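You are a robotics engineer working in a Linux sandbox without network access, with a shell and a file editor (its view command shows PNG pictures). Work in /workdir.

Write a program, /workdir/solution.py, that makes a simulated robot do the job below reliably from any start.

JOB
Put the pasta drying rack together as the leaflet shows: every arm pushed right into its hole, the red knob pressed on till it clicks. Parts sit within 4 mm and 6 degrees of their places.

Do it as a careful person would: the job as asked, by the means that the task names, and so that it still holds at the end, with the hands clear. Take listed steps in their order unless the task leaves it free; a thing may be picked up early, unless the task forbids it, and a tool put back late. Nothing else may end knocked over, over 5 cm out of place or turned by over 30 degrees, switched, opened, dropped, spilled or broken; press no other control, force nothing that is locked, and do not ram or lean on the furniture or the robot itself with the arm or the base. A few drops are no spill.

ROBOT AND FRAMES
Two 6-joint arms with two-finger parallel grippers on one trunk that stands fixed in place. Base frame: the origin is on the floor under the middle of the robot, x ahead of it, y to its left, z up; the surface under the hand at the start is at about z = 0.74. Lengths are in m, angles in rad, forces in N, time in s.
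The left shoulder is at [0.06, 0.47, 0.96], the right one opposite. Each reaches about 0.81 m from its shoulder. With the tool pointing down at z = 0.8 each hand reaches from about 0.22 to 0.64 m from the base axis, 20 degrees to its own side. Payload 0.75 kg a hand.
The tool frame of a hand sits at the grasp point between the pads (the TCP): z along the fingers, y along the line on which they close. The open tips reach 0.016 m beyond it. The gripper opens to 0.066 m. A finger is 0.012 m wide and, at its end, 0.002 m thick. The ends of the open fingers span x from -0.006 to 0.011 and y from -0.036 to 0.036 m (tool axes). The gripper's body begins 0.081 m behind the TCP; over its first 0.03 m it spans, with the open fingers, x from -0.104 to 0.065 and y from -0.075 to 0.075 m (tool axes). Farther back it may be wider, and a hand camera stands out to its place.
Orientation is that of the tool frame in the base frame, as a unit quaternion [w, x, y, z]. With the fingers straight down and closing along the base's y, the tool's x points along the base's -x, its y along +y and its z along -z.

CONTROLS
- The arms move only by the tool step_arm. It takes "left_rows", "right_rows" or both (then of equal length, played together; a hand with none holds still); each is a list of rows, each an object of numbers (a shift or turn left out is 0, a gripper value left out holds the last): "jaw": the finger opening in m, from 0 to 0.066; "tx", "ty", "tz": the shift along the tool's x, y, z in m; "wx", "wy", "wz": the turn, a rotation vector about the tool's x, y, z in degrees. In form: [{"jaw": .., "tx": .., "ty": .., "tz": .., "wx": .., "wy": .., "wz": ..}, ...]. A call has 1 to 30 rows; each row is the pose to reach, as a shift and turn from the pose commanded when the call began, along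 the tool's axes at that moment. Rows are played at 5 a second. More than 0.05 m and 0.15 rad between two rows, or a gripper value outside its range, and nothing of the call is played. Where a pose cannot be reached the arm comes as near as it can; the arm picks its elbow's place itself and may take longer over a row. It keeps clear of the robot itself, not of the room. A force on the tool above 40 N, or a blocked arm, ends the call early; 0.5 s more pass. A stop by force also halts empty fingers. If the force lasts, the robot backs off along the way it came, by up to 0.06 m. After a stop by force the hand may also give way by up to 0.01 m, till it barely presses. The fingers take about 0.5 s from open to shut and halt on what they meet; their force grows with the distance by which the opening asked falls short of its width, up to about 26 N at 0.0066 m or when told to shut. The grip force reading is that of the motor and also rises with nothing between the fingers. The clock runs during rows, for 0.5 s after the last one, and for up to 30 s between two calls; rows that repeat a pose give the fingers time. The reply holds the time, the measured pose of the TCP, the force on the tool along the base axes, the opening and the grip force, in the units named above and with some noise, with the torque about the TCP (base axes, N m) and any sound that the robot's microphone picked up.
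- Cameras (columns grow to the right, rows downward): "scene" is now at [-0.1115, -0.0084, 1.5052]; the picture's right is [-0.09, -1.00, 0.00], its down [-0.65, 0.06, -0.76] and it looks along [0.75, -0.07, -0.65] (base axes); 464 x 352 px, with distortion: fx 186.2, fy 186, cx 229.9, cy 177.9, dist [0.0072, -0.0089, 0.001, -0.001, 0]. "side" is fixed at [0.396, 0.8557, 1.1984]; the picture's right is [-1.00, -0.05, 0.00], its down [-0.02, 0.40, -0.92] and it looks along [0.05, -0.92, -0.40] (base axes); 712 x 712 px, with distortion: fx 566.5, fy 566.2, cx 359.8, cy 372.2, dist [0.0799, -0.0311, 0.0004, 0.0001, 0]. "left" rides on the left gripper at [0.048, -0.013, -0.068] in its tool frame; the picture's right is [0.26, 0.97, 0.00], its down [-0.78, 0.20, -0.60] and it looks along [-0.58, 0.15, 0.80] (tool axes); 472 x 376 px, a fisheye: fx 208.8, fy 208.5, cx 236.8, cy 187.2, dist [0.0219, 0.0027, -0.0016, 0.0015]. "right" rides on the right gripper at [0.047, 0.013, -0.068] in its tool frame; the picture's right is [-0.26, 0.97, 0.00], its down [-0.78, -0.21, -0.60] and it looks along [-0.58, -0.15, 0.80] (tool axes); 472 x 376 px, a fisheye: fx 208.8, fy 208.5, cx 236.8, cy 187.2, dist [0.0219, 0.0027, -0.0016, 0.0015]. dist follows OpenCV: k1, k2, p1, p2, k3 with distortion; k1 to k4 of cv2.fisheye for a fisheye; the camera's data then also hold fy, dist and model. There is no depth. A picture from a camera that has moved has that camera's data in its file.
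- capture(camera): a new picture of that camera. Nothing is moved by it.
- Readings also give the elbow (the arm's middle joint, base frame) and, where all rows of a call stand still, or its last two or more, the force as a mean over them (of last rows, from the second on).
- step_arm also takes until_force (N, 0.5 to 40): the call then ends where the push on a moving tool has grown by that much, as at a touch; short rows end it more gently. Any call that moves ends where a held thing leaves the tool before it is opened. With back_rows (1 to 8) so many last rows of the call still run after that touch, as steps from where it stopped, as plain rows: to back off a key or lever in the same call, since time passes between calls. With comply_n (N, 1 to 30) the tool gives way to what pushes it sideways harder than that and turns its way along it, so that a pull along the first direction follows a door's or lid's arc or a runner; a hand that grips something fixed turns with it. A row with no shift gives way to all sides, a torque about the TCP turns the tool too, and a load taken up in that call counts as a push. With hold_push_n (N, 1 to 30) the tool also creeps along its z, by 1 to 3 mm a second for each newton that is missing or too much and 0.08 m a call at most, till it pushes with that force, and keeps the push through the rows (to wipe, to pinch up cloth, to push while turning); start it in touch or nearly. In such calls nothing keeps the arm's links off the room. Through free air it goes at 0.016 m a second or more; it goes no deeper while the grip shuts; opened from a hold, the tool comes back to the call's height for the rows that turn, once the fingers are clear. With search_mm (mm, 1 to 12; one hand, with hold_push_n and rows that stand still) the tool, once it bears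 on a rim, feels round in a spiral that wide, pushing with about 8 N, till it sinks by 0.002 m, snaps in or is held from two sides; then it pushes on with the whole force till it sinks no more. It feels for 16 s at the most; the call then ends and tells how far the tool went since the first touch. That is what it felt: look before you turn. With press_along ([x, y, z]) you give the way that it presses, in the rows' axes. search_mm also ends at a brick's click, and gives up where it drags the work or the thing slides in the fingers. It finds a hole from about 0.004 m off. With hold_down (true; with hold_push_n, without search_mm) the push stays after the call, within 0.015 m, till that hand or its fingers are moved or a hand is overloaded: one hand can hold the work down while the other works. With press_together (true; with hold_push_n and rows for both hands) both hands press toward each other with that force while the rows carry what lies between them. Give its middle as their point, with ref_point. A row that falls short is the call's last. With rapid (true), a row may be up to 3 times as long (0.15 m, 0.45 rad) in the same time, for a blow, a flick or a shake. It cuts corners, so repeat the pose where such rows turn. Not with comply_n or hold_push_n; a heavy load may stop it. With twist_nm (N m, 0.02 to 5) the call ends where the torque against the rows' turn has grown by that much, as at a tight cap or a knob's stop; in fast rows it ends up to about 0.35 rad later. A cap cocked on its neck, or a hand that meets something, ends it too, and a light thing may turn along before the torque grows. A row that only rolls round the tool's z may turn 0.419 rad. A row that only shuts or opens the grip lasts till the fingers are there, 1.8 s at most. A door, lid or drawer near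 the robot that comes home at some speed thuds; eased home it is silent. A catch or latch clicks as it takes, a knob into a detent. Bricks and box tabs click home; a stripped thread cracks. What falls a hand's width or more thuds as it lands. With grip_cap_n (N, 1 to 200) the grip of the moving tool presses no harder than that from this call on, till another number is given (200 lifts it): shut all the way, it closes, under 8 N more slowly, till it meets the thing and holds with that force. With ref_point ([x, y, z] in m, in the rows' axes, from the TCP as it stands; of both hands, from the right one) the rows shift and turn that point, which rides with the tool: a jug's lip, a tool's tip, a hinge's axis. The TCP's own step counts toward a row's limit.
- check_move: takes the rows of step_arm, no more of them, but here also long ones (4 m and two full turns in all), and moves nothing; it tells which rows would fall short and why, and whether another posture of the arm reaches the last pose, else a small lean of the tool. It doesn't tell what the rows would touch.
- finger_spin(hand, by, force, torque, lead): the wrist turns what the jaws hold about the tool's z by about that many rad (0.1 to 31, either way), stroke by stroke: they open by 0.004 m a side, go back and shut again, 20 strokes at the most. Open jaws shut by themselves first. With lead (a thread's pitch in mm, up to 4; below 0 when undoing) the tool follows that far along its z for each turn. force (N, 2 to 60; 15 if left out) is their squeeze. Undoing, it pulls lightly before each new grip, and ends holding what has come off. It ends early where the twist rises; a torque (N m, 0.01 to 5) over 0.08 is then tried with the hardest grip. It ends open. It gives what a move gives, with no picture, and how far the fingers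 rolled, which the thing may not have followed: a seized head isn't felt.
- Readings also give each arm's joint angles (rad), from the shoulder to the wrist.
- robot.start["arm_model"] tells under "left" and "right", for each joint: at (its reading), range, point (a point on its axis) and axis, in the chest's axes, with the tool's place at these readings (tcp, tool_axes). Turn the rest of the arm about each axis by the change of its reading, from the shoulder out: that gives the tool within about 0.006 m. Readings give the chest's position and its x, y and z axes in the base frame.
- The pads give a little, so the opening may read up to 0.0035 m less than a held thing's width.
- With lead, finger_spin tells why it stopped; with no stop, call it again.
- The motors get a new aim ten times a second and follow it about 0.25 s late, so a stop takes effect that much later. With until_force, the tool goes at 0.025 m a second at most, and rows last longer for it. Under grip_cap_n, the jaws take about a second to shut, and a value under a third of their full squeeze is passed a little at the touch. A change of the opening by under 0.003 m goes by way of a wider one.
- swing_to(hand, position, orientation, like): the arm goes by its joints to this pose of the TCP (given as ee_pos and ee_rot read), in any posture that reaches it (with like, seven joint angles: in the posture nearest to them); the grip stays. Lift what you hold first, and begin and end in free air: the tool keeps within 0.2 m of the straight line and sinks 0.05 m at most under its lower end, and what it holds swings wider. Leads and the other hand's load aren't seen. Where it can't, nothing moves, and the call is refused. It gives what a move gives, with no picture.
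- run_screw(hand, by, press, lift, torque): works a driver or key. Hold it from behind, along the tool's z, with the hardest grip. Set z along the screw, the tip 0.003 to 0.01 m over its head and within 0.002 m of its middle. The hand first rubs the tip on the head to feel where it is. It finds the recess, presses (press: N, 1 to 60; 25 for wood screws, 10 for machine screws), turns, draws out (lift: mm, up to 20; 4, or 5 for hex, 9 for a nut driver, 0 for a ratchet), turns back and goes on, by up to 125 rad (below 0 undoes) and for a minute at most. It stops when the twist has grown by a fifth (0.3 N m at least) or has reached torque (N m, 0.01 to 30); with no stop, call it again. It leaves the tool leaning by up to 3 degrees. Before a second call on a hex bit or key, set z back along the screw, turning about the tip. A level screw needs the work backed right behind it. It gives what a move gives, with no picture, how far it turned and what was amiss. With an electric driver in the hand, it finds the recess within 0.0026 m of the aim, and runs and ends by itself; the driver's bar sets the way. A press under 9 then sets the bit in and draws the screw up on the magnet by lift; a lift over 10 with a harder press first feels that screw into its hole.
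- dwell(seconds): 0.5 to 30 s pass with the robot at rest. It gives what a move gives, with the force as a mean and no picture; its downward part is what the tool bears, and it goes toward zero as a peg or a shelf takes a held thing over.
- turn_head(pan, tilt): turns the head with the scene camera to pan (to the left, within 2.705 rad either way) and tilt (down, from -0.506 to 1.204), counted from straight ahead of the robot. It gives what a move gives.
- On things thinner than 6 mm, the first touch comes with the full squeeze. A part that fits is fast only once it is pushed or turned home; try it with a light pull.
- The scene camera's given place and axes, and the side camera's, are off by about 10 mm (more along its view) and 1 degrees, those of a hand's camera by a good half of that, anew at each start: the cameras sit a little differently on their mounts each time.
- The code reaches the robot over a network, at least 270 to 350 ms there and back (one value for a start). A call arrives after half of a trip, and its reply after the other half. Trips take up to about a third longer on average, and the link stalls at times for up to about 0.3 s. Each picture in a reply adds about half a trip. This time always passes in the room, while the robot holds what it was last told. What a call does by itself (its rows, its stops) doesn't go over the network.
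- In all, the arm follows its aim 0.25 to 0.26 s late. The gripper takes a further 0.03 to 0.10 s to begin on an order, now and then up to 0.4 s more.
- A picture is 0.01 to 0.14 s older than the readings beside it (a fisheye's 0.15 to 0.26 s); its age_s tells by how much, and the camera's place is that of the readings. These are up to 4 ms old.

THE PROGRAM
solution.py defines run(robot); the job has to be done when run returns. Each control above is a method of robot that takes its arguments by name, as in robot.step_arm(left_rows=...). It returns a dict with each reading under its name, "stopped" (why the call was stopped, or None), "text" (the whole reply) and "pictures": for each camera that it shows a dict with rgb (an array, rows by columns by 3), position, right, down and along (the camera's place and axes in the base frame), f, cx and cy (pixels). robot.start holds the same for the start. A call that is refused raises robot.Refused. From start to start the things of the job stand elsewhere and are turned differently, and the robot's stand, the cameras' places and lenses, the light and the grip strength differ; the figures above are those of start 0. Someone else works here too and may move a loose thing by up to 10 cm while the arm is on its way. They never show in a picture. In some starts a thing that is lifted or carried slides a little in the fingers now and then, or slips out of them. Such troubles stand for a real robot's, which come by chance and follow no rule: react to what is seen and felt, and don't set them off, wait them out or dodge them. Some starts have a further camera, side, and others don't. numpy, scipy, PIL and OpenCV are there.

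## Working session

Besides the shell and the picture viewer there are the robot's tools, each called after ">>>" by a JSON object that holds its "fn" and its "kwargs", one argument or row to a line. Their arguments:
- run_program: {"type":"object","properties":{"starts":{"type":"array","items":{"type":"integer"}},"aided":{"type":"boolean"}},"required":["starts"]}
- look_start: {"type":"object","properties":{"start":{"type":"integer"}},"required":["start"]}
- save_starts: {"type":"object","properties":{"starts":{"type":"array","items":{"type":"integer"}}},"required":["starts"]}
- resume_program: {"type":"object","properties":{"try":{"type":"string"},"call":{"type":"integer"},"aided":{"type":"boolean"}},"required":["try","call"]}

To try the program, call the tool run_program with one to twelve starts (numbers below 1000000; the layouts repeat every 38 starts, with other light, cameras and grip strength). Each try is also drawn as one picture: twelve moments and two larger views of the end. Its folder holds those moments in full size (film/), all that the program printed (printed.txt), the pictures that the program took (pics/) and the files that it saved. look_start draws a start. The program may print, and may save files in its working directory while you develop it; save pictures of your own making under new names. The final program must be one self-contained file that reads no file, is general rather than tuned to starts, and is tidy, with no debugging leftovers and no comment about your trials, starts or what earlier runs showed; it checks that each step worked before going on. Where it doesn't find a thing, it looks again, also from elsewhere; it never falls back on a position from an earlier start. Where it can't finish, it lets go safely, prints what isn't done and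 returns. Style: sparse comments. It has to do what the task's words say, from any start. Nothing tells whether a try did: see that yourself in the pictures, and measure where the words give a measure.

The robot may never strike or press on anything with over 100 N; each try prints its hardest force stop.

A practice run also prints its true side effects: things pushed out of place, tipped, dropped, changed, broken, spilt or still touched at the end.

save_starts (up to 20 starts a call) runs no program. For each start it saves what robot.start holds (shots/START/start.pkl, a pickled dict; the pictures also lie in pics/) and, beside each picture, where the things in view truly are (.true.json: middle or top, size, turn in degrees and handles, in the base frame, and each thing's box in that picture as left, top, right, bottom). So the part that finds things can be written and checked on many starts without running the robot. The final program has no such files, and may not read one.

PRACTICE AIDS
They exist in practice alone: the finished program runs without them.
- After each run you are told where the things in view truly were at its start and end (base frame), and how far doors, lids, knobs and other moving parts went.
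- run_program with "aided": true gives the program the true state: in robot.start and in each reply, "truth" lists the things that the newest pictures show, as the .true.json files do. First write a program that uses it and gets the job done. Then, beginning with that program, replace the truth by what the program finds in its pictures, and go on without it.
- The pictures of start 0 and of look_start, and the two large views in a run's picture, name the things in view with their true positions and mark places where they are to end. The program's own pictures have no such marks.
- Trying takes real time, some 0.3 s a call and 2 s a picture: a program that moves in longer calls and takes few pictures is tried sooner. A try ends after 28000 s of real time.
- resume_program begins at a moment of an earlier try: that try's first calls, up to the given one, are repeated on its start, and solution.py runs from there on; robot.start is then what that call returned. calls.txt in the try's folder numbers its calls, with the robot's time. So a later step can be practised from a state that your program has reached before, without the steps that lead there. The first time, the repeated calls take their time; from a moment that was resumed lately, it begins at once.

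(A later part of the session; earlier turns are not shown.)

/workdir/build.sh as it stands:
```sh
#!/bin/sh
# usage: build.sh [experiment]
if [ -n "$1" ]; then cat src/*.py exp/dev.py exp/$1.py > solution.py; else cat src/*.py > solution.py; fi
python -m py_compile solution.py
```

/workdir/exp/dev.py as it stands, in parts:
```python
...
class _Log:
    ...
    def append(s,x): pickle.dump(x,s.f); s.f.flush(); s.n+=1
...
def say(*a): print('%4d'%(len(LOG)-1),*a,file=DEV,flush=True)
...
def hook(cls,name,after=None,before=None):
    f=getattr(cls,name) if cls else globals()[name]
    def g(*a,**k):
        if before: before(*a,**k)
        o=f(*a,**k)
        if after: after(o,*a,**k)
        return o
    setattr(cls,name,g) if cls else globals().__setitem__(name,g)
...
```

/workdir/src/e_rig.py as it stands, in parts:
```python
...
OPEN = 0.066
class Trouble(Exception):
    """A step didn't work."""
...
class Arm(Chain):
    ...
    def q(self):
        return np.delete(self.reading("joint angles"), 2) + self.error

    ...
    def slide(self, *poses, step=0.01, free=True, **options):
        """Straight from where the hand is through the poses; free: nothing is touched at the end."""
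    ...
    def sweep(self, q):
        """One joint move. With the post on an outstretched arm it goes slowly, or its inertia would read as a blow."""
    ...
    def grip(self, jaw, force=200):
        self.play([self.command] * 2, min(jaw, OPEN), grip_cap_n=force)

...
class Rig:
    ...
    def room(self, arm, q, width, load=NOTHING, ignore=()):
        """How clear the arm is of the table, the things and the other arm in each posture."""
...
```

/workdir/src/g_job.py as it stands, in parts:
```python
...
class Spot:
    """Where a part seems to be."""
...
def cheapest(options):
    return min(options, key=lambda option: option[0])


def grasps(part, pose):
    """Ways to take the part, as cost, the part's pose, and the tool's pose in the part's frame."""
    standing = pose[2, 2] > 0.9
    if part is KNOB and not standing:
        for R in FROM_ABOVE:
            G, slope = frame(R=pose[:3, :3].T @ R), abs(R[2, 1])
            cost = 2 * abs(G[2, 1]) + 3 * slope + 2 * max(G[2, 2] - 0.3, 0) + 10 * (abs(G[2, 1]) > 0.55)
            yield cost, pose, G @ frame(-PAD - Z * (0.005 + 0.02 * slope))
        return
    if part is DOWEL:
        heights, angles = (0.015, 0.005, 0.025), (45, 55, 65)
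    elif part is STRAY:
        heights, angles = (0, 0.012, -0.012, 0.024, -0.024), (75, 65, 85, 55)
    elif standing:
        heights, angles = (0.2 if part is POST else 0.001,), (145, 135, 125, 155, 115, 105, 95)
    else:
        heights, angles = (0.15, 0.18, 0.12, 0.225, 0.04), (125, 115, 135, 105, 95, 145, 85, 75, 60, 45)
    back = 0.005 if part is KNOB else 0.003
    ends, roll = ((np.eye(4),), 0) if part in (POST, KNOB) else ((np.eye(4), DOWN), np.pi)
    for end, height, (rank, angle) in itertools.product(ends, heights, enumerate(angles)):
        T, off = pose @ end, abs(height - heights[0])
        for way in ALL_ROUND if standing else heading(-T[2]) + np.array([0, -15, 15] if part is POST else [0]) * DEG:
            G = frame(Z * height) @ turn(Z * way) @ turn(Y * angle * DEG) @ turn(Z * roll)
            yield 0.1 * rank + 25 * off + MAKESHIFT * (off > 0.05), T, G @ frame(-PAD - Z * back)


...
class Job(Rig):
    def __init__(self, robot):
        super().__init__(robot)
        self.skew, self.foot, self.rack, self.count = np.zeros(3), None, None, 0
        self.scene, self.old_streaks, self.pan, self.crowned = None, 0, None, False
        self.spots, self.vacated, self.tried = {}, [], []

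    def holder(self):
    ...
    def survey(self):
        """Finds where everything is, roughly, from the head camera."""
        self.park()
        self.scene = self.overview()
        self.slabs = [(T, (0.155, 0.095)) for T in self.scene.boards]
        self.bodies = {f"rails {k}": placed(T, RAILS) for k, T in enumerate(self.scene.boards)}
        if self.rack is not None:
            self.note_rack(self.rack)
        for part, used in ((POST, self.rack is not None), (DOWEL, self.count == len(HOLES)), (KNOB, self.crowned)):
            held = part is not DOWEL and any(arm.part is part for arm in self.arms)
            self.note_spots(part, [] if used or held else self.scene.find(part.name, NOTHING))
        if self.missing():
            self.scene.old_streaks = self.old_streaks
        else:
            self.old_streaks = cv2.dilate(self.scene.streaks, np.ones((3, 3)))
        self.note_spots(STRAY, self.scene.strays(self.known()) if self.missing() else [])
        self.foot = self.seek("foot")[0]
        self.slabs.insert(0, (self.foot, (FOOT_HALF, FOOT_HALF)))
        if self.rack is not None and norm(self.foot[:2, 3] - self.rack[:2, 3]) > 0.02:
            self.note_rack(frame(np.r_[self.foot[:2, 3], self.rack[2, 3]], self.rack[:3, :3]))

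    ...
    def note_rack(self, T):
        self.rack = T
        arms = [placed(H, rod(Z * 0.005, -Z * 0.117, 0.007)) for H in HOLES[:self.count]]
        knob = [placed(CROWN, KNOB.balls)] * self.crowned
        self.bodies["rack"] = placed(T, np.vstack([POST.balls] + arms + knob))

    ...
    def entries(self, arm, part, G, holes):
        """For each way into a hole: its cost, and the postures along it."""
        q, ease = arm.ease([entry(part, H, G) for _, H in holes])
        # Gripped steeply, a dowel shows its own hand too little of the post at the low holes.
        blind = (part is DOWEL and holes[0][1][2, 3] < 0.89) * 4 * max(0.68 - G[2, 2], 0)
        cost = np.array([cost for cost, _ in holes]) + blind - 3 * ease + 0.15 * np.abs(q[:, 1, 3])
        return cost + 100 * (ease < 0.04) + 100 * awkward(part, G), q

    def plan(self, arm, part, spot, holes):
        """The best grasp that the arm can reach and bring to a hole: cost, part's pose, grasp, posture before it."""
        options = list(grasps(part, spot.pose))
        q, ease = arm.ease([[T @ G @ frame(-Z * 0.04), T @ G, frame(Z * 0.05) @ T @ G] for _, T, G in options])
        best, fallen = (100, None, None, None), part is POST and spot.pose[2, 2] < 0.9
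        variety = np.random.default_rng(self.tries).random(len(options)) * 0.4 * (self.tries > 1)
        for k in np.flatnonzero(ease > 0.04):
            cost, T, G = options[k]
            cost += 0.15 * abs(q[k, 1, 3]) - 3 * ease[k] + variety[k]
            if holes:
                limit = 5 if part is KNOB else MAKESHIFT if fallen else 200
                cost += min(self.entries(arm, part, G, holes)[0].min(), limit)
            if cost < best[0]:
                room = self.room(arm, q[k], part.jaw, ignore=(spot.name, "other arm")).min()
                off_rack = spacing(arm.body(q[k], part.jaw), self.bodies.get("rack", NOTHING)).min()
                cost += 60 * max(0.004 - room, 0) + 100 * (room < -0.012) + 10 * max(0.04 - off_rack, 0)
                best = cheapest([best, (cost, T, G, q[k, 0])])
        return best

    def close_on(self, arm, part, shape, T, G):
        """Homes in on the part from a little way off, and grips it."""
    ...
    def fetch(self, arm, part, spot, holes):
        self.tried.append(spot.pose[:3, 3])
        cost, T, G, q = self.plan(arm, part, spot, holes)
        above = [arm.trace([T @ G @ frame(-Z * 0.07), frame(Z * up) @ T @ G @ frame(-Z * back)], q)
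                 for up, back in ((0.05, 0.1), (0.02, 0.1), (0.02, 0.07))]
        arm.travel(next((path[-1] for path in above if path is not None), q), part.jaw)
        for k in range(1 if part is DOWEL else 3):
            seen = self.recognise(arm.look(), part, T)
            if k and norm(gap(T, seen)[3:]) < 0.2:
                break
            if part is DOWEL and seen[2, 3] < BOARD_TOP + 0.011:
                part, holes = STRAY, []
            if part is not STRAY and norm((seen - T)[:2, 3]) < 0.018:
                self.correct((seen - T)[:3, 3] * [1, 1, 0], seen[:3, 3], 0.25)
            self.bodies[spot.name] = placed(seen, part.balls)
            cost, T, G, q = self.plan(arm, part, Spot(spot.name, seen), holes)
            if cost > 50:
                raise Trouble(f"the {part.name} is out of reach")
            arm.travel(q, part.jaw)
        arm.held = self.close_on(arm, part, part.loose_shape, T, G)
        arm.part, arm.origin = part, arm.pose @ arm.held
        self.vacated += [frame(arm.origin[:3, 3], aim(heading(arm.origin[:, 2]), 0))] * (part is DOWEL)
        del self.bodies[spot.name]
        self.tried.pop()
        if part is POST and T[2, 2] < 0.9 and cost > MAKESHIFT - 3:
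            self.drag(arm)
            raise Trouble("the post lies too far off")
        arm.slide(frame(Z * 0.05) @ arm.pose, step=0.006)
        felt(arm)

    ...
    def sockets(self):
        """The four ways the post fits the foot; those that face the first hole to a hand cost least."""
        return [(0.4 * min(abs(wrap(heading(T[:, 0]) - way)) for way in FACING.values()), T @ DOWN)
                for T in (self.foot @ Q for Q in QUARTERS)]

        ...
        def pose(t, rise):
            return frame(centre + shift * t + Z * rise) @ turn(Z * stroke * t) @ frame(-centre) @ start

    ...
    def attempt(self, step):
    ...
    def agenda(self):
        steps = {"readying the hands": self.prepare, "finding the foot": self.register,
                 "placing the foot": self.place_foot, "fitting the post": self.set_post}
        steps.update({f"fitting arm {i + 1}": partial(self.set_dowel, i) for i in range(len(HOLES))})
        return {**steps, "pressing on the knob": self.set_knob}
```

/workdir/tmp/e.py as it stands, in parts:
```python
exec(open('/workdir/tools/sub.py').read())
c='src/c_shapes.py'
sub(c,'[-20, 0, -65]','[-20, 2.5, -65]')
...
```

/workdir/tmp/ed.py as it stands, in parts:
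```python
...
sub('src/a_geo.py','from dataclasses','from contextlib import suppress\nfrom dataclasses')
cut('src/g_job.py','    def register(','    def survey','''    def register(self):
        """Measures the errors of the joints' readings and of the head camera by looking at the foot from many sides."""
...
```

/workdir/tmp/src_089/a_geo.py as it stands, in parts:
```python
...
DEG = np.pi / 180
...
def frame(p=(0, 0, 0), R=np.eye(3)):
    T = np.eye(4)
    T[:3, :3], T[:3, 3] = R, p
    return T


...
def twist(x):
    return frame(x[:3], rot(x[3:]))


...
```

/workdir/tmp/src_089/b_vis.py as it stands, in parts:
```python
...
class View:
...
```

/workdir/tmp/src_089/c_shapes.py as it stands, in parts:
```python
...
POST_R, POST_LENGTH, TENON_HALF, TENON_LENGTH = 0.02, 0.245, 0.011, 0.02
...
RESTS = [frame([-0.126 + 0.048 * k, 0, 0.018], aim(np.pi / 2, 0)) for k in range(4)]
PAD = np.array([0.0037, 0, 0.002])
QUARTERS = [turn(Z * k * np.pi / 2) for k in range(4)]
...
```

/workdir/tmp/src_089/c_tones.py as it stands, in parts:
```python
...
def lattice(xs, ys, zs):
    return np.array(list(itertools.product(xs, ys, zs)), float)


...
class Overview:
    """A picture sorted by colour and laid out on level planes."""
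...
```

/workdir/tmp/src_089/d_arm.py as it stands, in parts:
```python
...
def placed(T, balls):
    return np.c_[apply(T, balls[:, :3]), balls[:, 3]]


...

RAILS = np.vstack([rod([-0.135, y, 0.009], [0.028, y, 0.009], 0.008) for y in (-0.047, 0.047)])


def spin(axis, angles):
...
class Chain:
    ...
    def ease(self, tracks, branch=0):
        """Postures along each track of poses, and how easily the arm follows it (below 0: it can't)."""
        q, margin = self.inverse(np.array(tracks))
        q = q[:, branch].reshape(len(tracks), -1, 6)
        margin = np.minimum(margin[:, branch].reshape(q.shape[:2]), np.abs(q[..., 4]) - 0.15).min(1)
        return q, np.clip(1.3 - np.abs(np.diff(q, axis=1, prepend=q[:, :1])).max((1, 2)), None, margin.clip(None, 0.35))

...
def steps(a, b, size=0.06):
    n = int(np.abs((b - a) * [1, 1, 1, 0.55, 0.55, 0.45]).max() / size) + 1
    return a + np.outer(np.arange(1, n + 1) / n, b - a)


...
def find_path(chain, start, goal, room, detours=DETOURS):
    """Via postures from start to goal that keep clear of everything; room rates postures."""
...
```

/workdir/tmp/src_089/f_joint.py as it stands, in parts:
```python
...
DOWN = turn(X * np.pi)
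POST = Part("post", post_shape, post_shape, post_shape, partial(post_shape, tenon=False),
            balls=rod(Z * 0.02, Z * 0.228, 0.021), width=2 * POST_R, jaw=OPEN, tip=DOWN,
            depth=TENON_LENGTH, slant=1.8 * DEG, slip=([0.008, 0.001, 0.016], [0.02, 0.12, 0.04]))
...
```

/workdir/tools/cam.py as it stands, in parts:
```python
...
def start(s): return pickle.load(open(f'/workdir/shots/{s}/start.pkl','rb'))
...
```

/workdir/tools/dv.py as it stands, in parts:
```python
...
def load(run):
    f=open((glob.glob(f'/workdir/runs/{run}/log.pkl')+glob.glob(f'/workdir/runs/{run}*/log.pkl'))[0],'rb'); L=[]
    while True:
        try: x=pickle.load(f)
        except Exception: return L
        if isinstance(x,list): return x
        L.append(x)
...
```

View /workdir/tmp/a.png

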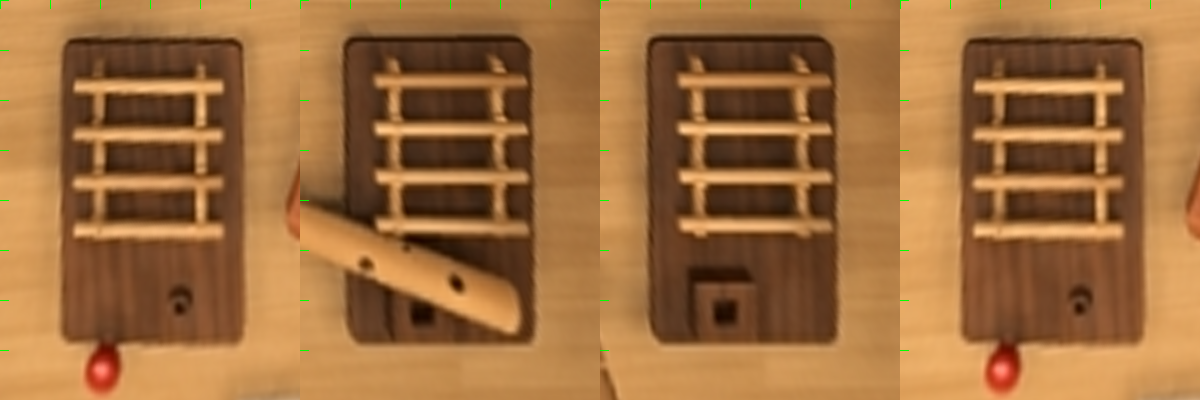

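```bash
cd /workdir && python3 - <<'E'
p='src/d_arm.py'; s=open(p).read()
s=s.replace('''for y in (-0.047, 0.047)])
''','''for y in (-0.047, 0.047)])
HOLDER = np.c_[lattice((0.09, 0.11, 0.13), (-0.05, -0.03, -0.01), [0.01]), np.full(9, 0.011)]
''',1); open(p,'w').write(s)
p='src/g_job.py'; s=open(p).read()
s=s.replace('''(0.15, 0.18, 0.12, 0.225, 0.04), (125,''','''(0.15, 0.18, 0.12, 0.195, 0.105, 0.225, 0.04), (125,''')
s=s.replace('''        self.spots, self.vacated, self.tried = {}, [], []
''','''        self.spots, self.vacated, self.tried, self.blocked = {}, [], [], []
''')
s=s.replace('''        if self.rack is not None:
            self.note_rack(self.rack)
        for part, used''','''        if self.rack is None:
            self.bodies.update({"holder": placed(T, HOLDER) for T in self.scene.boards if T[1, 3] > 0})
        else:
            self.note_rack(self.rack)
        for part, used''')
s=s.replace('''            cost += 0.15 * abs(q[k, 1, 3]) - 3 * ease[k] + variety[k]
''','''            cost += 0.15 * abs(q[k, 1, 3]) - 3 * ease[k] + variety[k]
            cost += 8 * fallen * sum(norm((T @ G)[:3, 3] - p) < 0.022 for p in self.blocked)
''')
s=s.replace('''                cost += 60 * max(0.004 - room, 0) + 100 * (room < -0.012) + 10 * max(0.04 - off_rack, 0)
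''','''                cost += (300 if fallen else 60) * max(0.004 - room, 0) + 100 * (room < -0.012)
                cost += 10 * max(0.04 - off_rack, 0)
''')
s=s.replace('''        arm.held = self.close_on(arm, part, part.loose_shape, T, G)
''','''        self.blocked.append((T @ G)[:3, 3])
        arm.held = self.close_on(arm, part, part.loose_shape, T, G)
        self.blocked.pop()
''')
open(p,'w').write(s)
E
cat > exp/r1176.py <<'E'
_plan=Job.plan
def plan(s,arm,part,spot,holes):
    o=_plan(s,arm,part,spot,holes)
    if part is POST and o[1] is not None: say('  plan',arm.side,'%.1f'%o[0],'height %.3f'%(o[2]@frame(PAD))[2,3],'angle %.0f'%(np.arccos(o[2][2,2])/DEG))
    return o
Job.plan=plan
def main(r):
    j=Job(r)
    try:
        for s in list(j.agenda().values())[:4]: j.attempt(s)
    except Trouble as t: print('GAVE UP',t)
    j.attempt(j.stand_clear); j.survey()
E
cat > tmp/r18.py <<'E'
exec(open('tools/dv.py').read())
def pic(run,n):
    d=json.load(open(f'/workdir/runs/{run}/pics/{n}.json')); d['rgb']=cv2.imread(f'/workdir/runs/{run}/pics/{n}.png')[...,::-1].copy(); return d
class R: start=load('090_start1176')[0][2]; Refused=Exception
j=Job(R); j.park=lambda *a:None; j.overview=lambda pan=0:Overview(View(pic('089_start1176','084_scene')))
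j.survey(); print(list(j.bodies))
T=j.spots[POST][0].pose@frame(Z*0); T[2,3]=0.776
for flip in (0,1):
  P=T@frame(Z*(POST_LENGTH+TENON_LENGTH))@DOWN if flip else T
  j.blocked=[]
  for k in range(5):
    t=time.time(); o=[j.plan(a,POST,Spot('post 0',P),j.sockets()) for a in j.arms]; b=cheapest(o)
    print(flip,[round(x[0],1) for x in o],'height %.3f'%(b[2]@frame(PAD))[2,3],'angle %.0f'%(np.arccos(b[2][2,2])/DEG),'%.1fs'%(time.time()-t)); j.blocked.append((b[1]@b[2])[:3,3])
E
python3 tmp/r18.py
```

```text
['rails 0', 'rails 1', 'holder', 'post 0', 'arm 0', 'arm 1', 'arm 2', 'arm 3', 'arm 4', 'arm 5', 'arm 6', 'arm 7', 'knob 0']
0 [np.float64(-0.6), 100] height 0.107 angle 125 0.2s
0 [np.float64(0.4), 100] height 0.197 angle 135 0.2s
0 [np.float64(0.7), 100] height 0.151 angle 115 0.2s
0 [np.float64(4.2), 100] height 0.178 angle 45 0.2s
0 [np.float64(7.4), 100] height 0.107 angle 125 0.2s
1 [np.float64(-0.9), 100] height 0.182 angle 125 0.2s
1 [np.float64(1.1), 100] height 0.152 angle 135 0.2s
1 [np.float64(2.0), 100] height 0.121 angle 115 0.2s
1 [np.float64(7.1), 100] height 0.182 angle 125 0.4s
1 [np.float64(9.1), 100] height 0.152 angle 135 0.4s
```

```bash
cd /workdir && python3 - <<'E'
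p='src/d_arm.py'; s=open(p).read()
s=s.replace('''HOLDER = np.c_[lattice((0.09, 0.11, 0.13), (-0.05, -0.03, -0.01), [0.01]), np.full(9, 0.011)]
''',''); open(p,'w').write(s)
p='src/c_shapes.py'; s=open(p).read()
s=s.replace('''PAD = np.array''','''HOLDER = frame([0.11, -0.03, 0.02])  # the top of the block for the post, on the left board
PAD = np.array''',1); open(p,'w').write(s)
p='src/g_job.py'; s=open(p).read()
s=s.replace('''            self.bodies.update({"holder": placed(T, HOLDER) for T in self.scene.boards if T[1, 3] > 0})
''','''            self.slabs += [(T @ HOLDER, (0.033, 0.033)) for T in self.scene.boards if T[1, 3] > 0]
''')
open(p,'w').write(s)
E
python3 tmp/r18.py; ./build.sh r1176
```

```text
['rails 0', 'rails 1', 'post 0', 'arm 0', 'arm 1', 'arm 2', 'arm 3', 'arm 4', 'arm 5', 'arm 6', 'arm 7', 'knob 0']
0 [np.float64(-0.6), 100] height 0.107 angle 125 0.2s
0 [np.float64(0.7), 100] height 0.197 angle 145 0.2s
0 [np.float64(1.7), 100] height 0.151 angle 115 0.2s
0 [np.float64(4.5), 100] height 0.178 angle 45 0.2s
0 [np.float64(7.4), 100] height 0.107 angle 125 0.2s
1 [np.float64(-0.9), 100] height 0.182 angle 125 0.2s
1 [np.float64(1.1), 100] height 0.152 angle 135 0.2s
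1 [np.float64(2.3), 100] height 0.122 angle 125 0.2s
1 [np.float64(7.1), 100] height 0.182 angle 125 0.2s
1 [np.float64(9.1), 100] height 0.152 angle 135 0.2s
```

>>> {"fn": "resume_program", "kwargs": {
  "try": "089_start1176",
  "call": 58,
  "aided": true
}}

```text
start 1176: the program ran to its end; ended at 392 s after 171 calls; force stops 0; side effects: none; picture: runs/092_start1176/film.png
truly, at the start (base frame, m): rack foot middle [0.463, 0.039, 0.753], turned 64.0 degrees; rack post middle [0.514, 0.187, 0.862], turned -2.0 degrees; drying arm middle [0.299, 0.38, 0.77], turned -90.0 degrees; drying arm middle [0.333, -0.183, 0.77], turned -96.0 degrees; drying arm middle [0.347, 0.38, 0.77], turned -90.0 degrees; drying arm middle [0.381, -0.189, 0.77], turned -96.0 degrees; drying arm middle [0.395, 0.38, 0.77], turned -90.0 degrees; drying arm middle [0.429, -0.194, 0.77], turned -96.0 degrees; drying arm middle [0.443, 0.38, 0.77], turned -90.0 degrees; drying arm middle [0.476, -0.199, 0.77], turned -96.0 degrees; top knob middle [0.603, -0.257, 0.773], turned 158.0 degrees; drying board middle [0.457, -0.197, 0.754], turned -96.0 degrees; drying board middle [0.425, 0.38, 0.756], turned -90.0 degrees
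truly, at the end (base frame, m): rack foot middle [0.463, 0.039, 0.753], turned 64.0 degrees; rack post middle [0.463, 0.039, 0.867], turned 65.0 degrees; drying arm middle [0.301, 0.38, 0.77], turned -89.0 degrees; drying arm middle [0.333, -0.183, 0.77], turned -96.0 degrees; drying arm middle [0.349, 0.381, 0.77], turned -89.0 degrees; drying arm middle [0.381, -0.189, 0.77], turned -96.0 degrees; drying arm middle [0.397, 0.381, 0.77], turned -89.0 degrees; drying arm middle [0.429, -0.194, 0.77], turned -96.0 degrees; drying arm middle [0.444, 0.341, 0.769], turned -79.0 degrees; drying arm middle [0.476, -0.199, 0.77], turned -96.0 degrees; top knob middle [0.603, -0.257, 0.773], turned 158.0 degrees; drying board middle [0.426, 0.382, 0.756], turned -89.0 degrees
```

```bash
cd /workdir && cut -c1-210 runs/092_start1176/dev.txt | grep -v "see foot\|    foot"
```

```text
   0 STEP prepare ()
  10 STEP g ()
  12 SURVEY t=138 real=20 foot [0.484 0.052] [([0.463, 0.039, 0.753], 64.0, 0)] {'post': 1, 'arm': 8, 'knob': 1, 'stray arm': 0} {}
  12   STRAYS [] [('post', [0.469, 0.307, 0.776], -78.0)]
  38   misfit max 1.4 rms 0.54
  38   errors [array([-0.4, -0.1, -0.2,  1. , -1.3, -2.1]), array([-0.7, -0.2, -0. , -0.7, -0.7, -0.5])] [-0.0132 -0.0149  0.    ]
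  38 STEP place_foot ()
  39 SURVEY t=188 real=66 foot [0.468 0.036] [([0.463, 0.039, 0.753], 64.0, 0)] {'post': 1, 'arm': 8, 'knob': 1, 'stray arm': 0} {}
  39   STRAYS [] [('post', [0.469, 0.307, 0.776], -78.0)]
  39   place [0.47 0.03] [0.468 0.036]
  39 STEP set_post ()
  40 SURVEY t=188 real=69 foot [0.468 0.036] [([0.463, 0.039, 0.753], 64.0, 0)] {'post': 1, 'arm': 8, 'knob': 1, 'stray arm': 0} {}
  40   STRAYS [] [('post', [0.469, 0.307, 0.776], -78.0)]
  40   place [0.47 0.03] [0.468 0.036]
  40   plan left 2.3 height 0.121 angle 105
  40   plan left 2.3 height 0.121 angle 105
  43    see post 0.86 4 [ 7.2 -6.2 -1.4 -4.5 -9.3  1.5]
  43   plan left -0.3 height 0.122 angle 125
  45    see post 0.89 0 [ 1.1 -1.  -1.3 -0.1 -0.2  0.1]
  46    see post 0.80 0 [ 1.7 -0.3  0.4  0.1 -0.5 -0.2]
  52   gripped left post 0.0391 [ 0.1 -0.  -0.2  0.1  0.2 -0.3]
  53 NOTE step_arm ['stopped in row 9 (left hand): the held thing left the tool; the commanded pose is now the measured one']
  54 TROUBLE Trouble('the left arm was stopped: stopped in row 9 (left hand): the held thing left the tool; the commanded pose is now the measured one') [('set_post', 1788), ('fetch_any', 1643), ('fetch', 1624)
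  59 SURVEY t=226 real=103 foot [0.468 0.036] [([0.463, 0.039, 0.753], 64.0, 0)] {'post': 1, 'arm': 7, 'knob': 1, 'stray arm': 0} {}
  59   STRAYS [] [('post', [0.481, 0.303, 0.772], -178.0)]
  59   place [0.47 0.03] [0.468 0.036]
  59   plan left 0.9 height 0.107 angle 125
  59   plan left 0.9 height 0.107 angle 125
  62    see post 0.85 1 [-8.7  8.5 -1.5  1.8 -0.1  0.4]
  62   plan left -0.4 height 0.107 angle 125
  64    see post 0.82 0 [ 1.  -0.4 -0.1  0.1 -0.3  0. ]
  65    see post 0.78 0 [ 1.2 -0.6  0.1  0.  -0.4  0. ]
  72   gripped left post 0.0391 [-0.3 -0.   0.3  0.2  0.1 -0.6]
  74 MOVED rack post [0.481 0.303 0.772] [0.479 0.305 0.821] 90
  74    see held post 0.74 2 [-3.2 -2.5  4.1 -1.1  0.3 -3.8]
  82    see held post 0.74 2 [ 9.2  5.5  0.3  3.3 -6.2  0.5]
  83    see post 0.82 0 [-1.8 -5.6  1.   0.5  0.5  1.1]
  83      cmp 0.72 0.82 [  8.1  -1.2 -53.8   3.7   6.4  -1.1] sd [1.1 3.  1.  0.9 0.5] read [  9.8  -6.9 -53.    3.3   6.8]
  85      cmp 0.67 0.81 [  1.4  -0.8 -11.   -0.5   0.5   0.2] sd [1.1 2.9 1.8 0.5 0.5] read [  1.4  -0.4 -12.4   0.    0.3]
  86       creep [ 0.7 -0.2 -6.4]
  87       creep [ 0.6  0.2 -4.5]
  88       creep [0.3 0.1 0.1]
  89       creep [-0.4  0.3  0.2]
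  90       creep [-1.4  0.8  0.1]
  91    progress [-1.1  1.3] [ 0.4 -0.8] 32N [([0.465, 0.037, 0.886], 64.0, 1)] [1]
  94      cmp 0.70 0.80 [  3.3  -2.4 -10.    1.3   1.1  -0.2] sd [1.1 3.  1.8 0.5 0.5] read [ 1.  -1.3 -9.6  0.4 -0.1]
  96      cmp 0.69 0.77 [ -0.8   1.7 -12.7  -0.6   0.1   0.7] sd [1.1 3.  1.8 0.5 0.5] read [ -0.9   1.5 -13.   -0.4   0.1]
  97       creep [-0.4 -0.2 -9.9]
  98       creep [-0.6 -1.3 -5.8]
  99       creep [-0.6 -1.9 -2.6]
 100       creep [-0.4  0.3 -2.8]
 101       creep [ 0.   1.  -0.8]
 102       creep [-0.8  0.2 -0.2]
 103       creep [-1.9  0.6  0.2]
 104    progress [-0.2  0.6] [-0.5 -0.4] 32N [([0.465, 0.038, 0.886], 64.0, 1)] [1]
 107      cmp 0.71 0.82 [  2.7  -0.6 -15.    0.5   0.8  -0.7] sd [1.  3.  1.7 0.5 0.5] read [  1.2   0.2 -15.1   0.2  -0.1]
 108       creep [ 3.6 -1.4 -9.7]
 109       creep [ 3.  -0.2 -5.4]
 110       creep [ 2.9  0.9 -3.6]
 111       creep [ 3.4  1.1 -2.1]
 112       creep [ 3.2  1.  -2.1]
 113       creep [ 3.  -0.5 -2.2]
 114       creep [ 2.6  0.2 -1.4]
 115       creep [ 1.5  0.7 -0.6]
 116       creep [ 0.4  0.9 -0.5]
 117    progress [-2.1  1.4] [ 1.5 -0.7] 32N [([0.465, 0.038, 0.887], 65.0, 1)] [1]
 120      cmp 0.70 0.77 [  1.2   1.  -14.    0.1   0.5   0.2] sd [1.1 3.  1.7 0.5 0.4] read [  0.6   1.  -13.8  -0.2   0.3]
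 121       creep [ -0.7   0.2 -10.1]
 122       creep [-1.9 -0.2 -5.8]
 123       creep [-2.1 -2.2 -1.4]
 124       creep [-2.3 -0.6 -1.5]
 125       creep [-2.6  0.1 -1.8]
 126       creep [-2.6  1.  -1.7]
 127       creep [-3.8  1.8 -1.6]
 128       creep [-5.   2.1 -1.7]
 129    progress [-1.7  0.2] [-2.1  0.9] 32N [([0.464, 0.033, 0.887], 65.0, 1)] [1]
 132      cmp 0.69 0.77 [  3.4  -1.7 -13.    0.3   1.8  -0.1] sd [1.  2.9 1.7 0.5 0.5] read [  0.2  -0.5 -13.5  -0.2  -0.2]
 133       creep [ 2.6  0.  -6.2]
 134       creep [ 0.4  2.7 -5.1]
 135       creep [-0.6  2.9 -4.3]
 136       creep [-0.8  3.4 -2.6]
 137       creep [-1.9  5.  -2.3]
 138       creep [-2.3  5.4 -2.3]
 139    progress [-2.8  0.2] [-1.9  5.6] 32N [([0.469, 0.032, 0.889], 65.0, 1)] [1]
 142      cmp 0.70 0.76 [ -0.8  -0.2 -13.   -0.    0.1  -0.5] sd [1.  3.  1.7 0.5 0.5] read [ -1.4  -0.2 -13.3  -0.1  -0. ]
 143       creep [-0.5 -2.8 -8.3]
 144       creep [-0.2 -3.5 -5.1]
 145       creep [-0.3 -3.8 -2.8]
 146       creep [-0.3 -2.3 -3.3]
 147       creep [ 0.4 -2.1 -3.5]
 148       creep [ 0.1 -2.6 -3.5]
 149       creep [ 0.4 -2.8 -1.5]
 150       creep [ 0.7 -1.1  0.4]
 151       creep [ 0.5 -0.8  4.9]
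 152    progress [4.8 0.2] [ 0.1 -0.7] 32N [([0.463, 0.04, 0.881], 64.0, 1)] [1]
 154    progress [10.5  0.7] [ 0.1 -1.4] 33N [([0.462, 0.04, 0.875], 64.0, 1)] [1]
 156    progress [16.5  2.1] [ 0.2 -2.7] 32N [([0.463, 0.04, 0.868], 65.0, 0)] [0]
 158    progress [17.4  1.4] [ 0.1 -1.9] 32N [([0.463, 0.039, 0.868], 65.0, 0)] [0]
 160    progress [17.1  1.7] [ 0.2 -2.2] 32N [([0.464, 0.038, 0.868], 65.0, 1)] [1]
 165    see post 0.79 0 [0.1 1.8 2.8 0.3 0.  0.2]
 165 STEP stand_clear ()
 171 SURVEY t=391 real=299 foot [0.468 0.036] [([0.463, 0.039, 0.753], 64.0, 0)] {'post': 0, 'arm': 7, 'knob': 1, 'stray arm': 2} {}
 171   STRAYS [([0.46, 0.348], 108), ([0.48, 0.284], 100)] []
 171 END real=299 {'step_arm': 127, 'swing_to': 47, 'capture': 49, 'turn_head': 1}
```

```bash
cd /workdir; cat > exp/droptest.py <<'E'
import zlib
_plan=Job.plan
def plan(s,arm,part,spot,holes):
    o=_plan(s,arm,part,spot,holes)
    if part is POST and o[1] is not None: say('  plan',arm.side,'%.1f'%o[0],'height %.3f'%(o[2]@frame(PAD))[2,3],'angle %.0f'%(np.arccos(o[2][2,2])/DEG))
    return o
Job.plan=plan
def main(r):
    rng=np.random.default_rng(zlib.crc32(r.start['pictures']['scene']['rgb'].tobytes())); j=Job(r); todo=['drop']
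    def before_bring(s,arm,holes,*a):
        if todo:
            todo.pop(0); c,q=s.entries(arm,arm.part,inv(arm.held),holes())
            route=find_path(arm,arm.q,q[c.argmin(),0],lambda q:j.room(arm,q,arm.width,arm.load))
            path=[q for a,b in zip(route,route[1:]) for q in steps(a,b,0.1)]; n=int(rng.integers(len(path)))
            for q in path[:n+1][::-1][::4][::-1]: arm.sweep(q)
            with suppress(Trouble): arm.slide(frame(Z*.02)@arm.pose@twist(np.r_[0,0,0,rng.normal(0,.07,3)]))
            say('DROP at',arm.pose[:3,3]); arm.grip(min(arm.width+0.012,OPEN)); arm.slide(arm.pose@frame(-Z*.03)); arm.grip(0); raise Trouble('dropped')
    hook(Job,'bring',None,before_bring)
    try:
        for s in list(j.agenda().values())[:4]: j.attempt(s)
        print('POST IN')
    except Trouble as t: print('GAVE UP',t)
    j.attempt(j.stand_clear); j.survey()
E
./build.sh droptest
```

```text
(no output)
```

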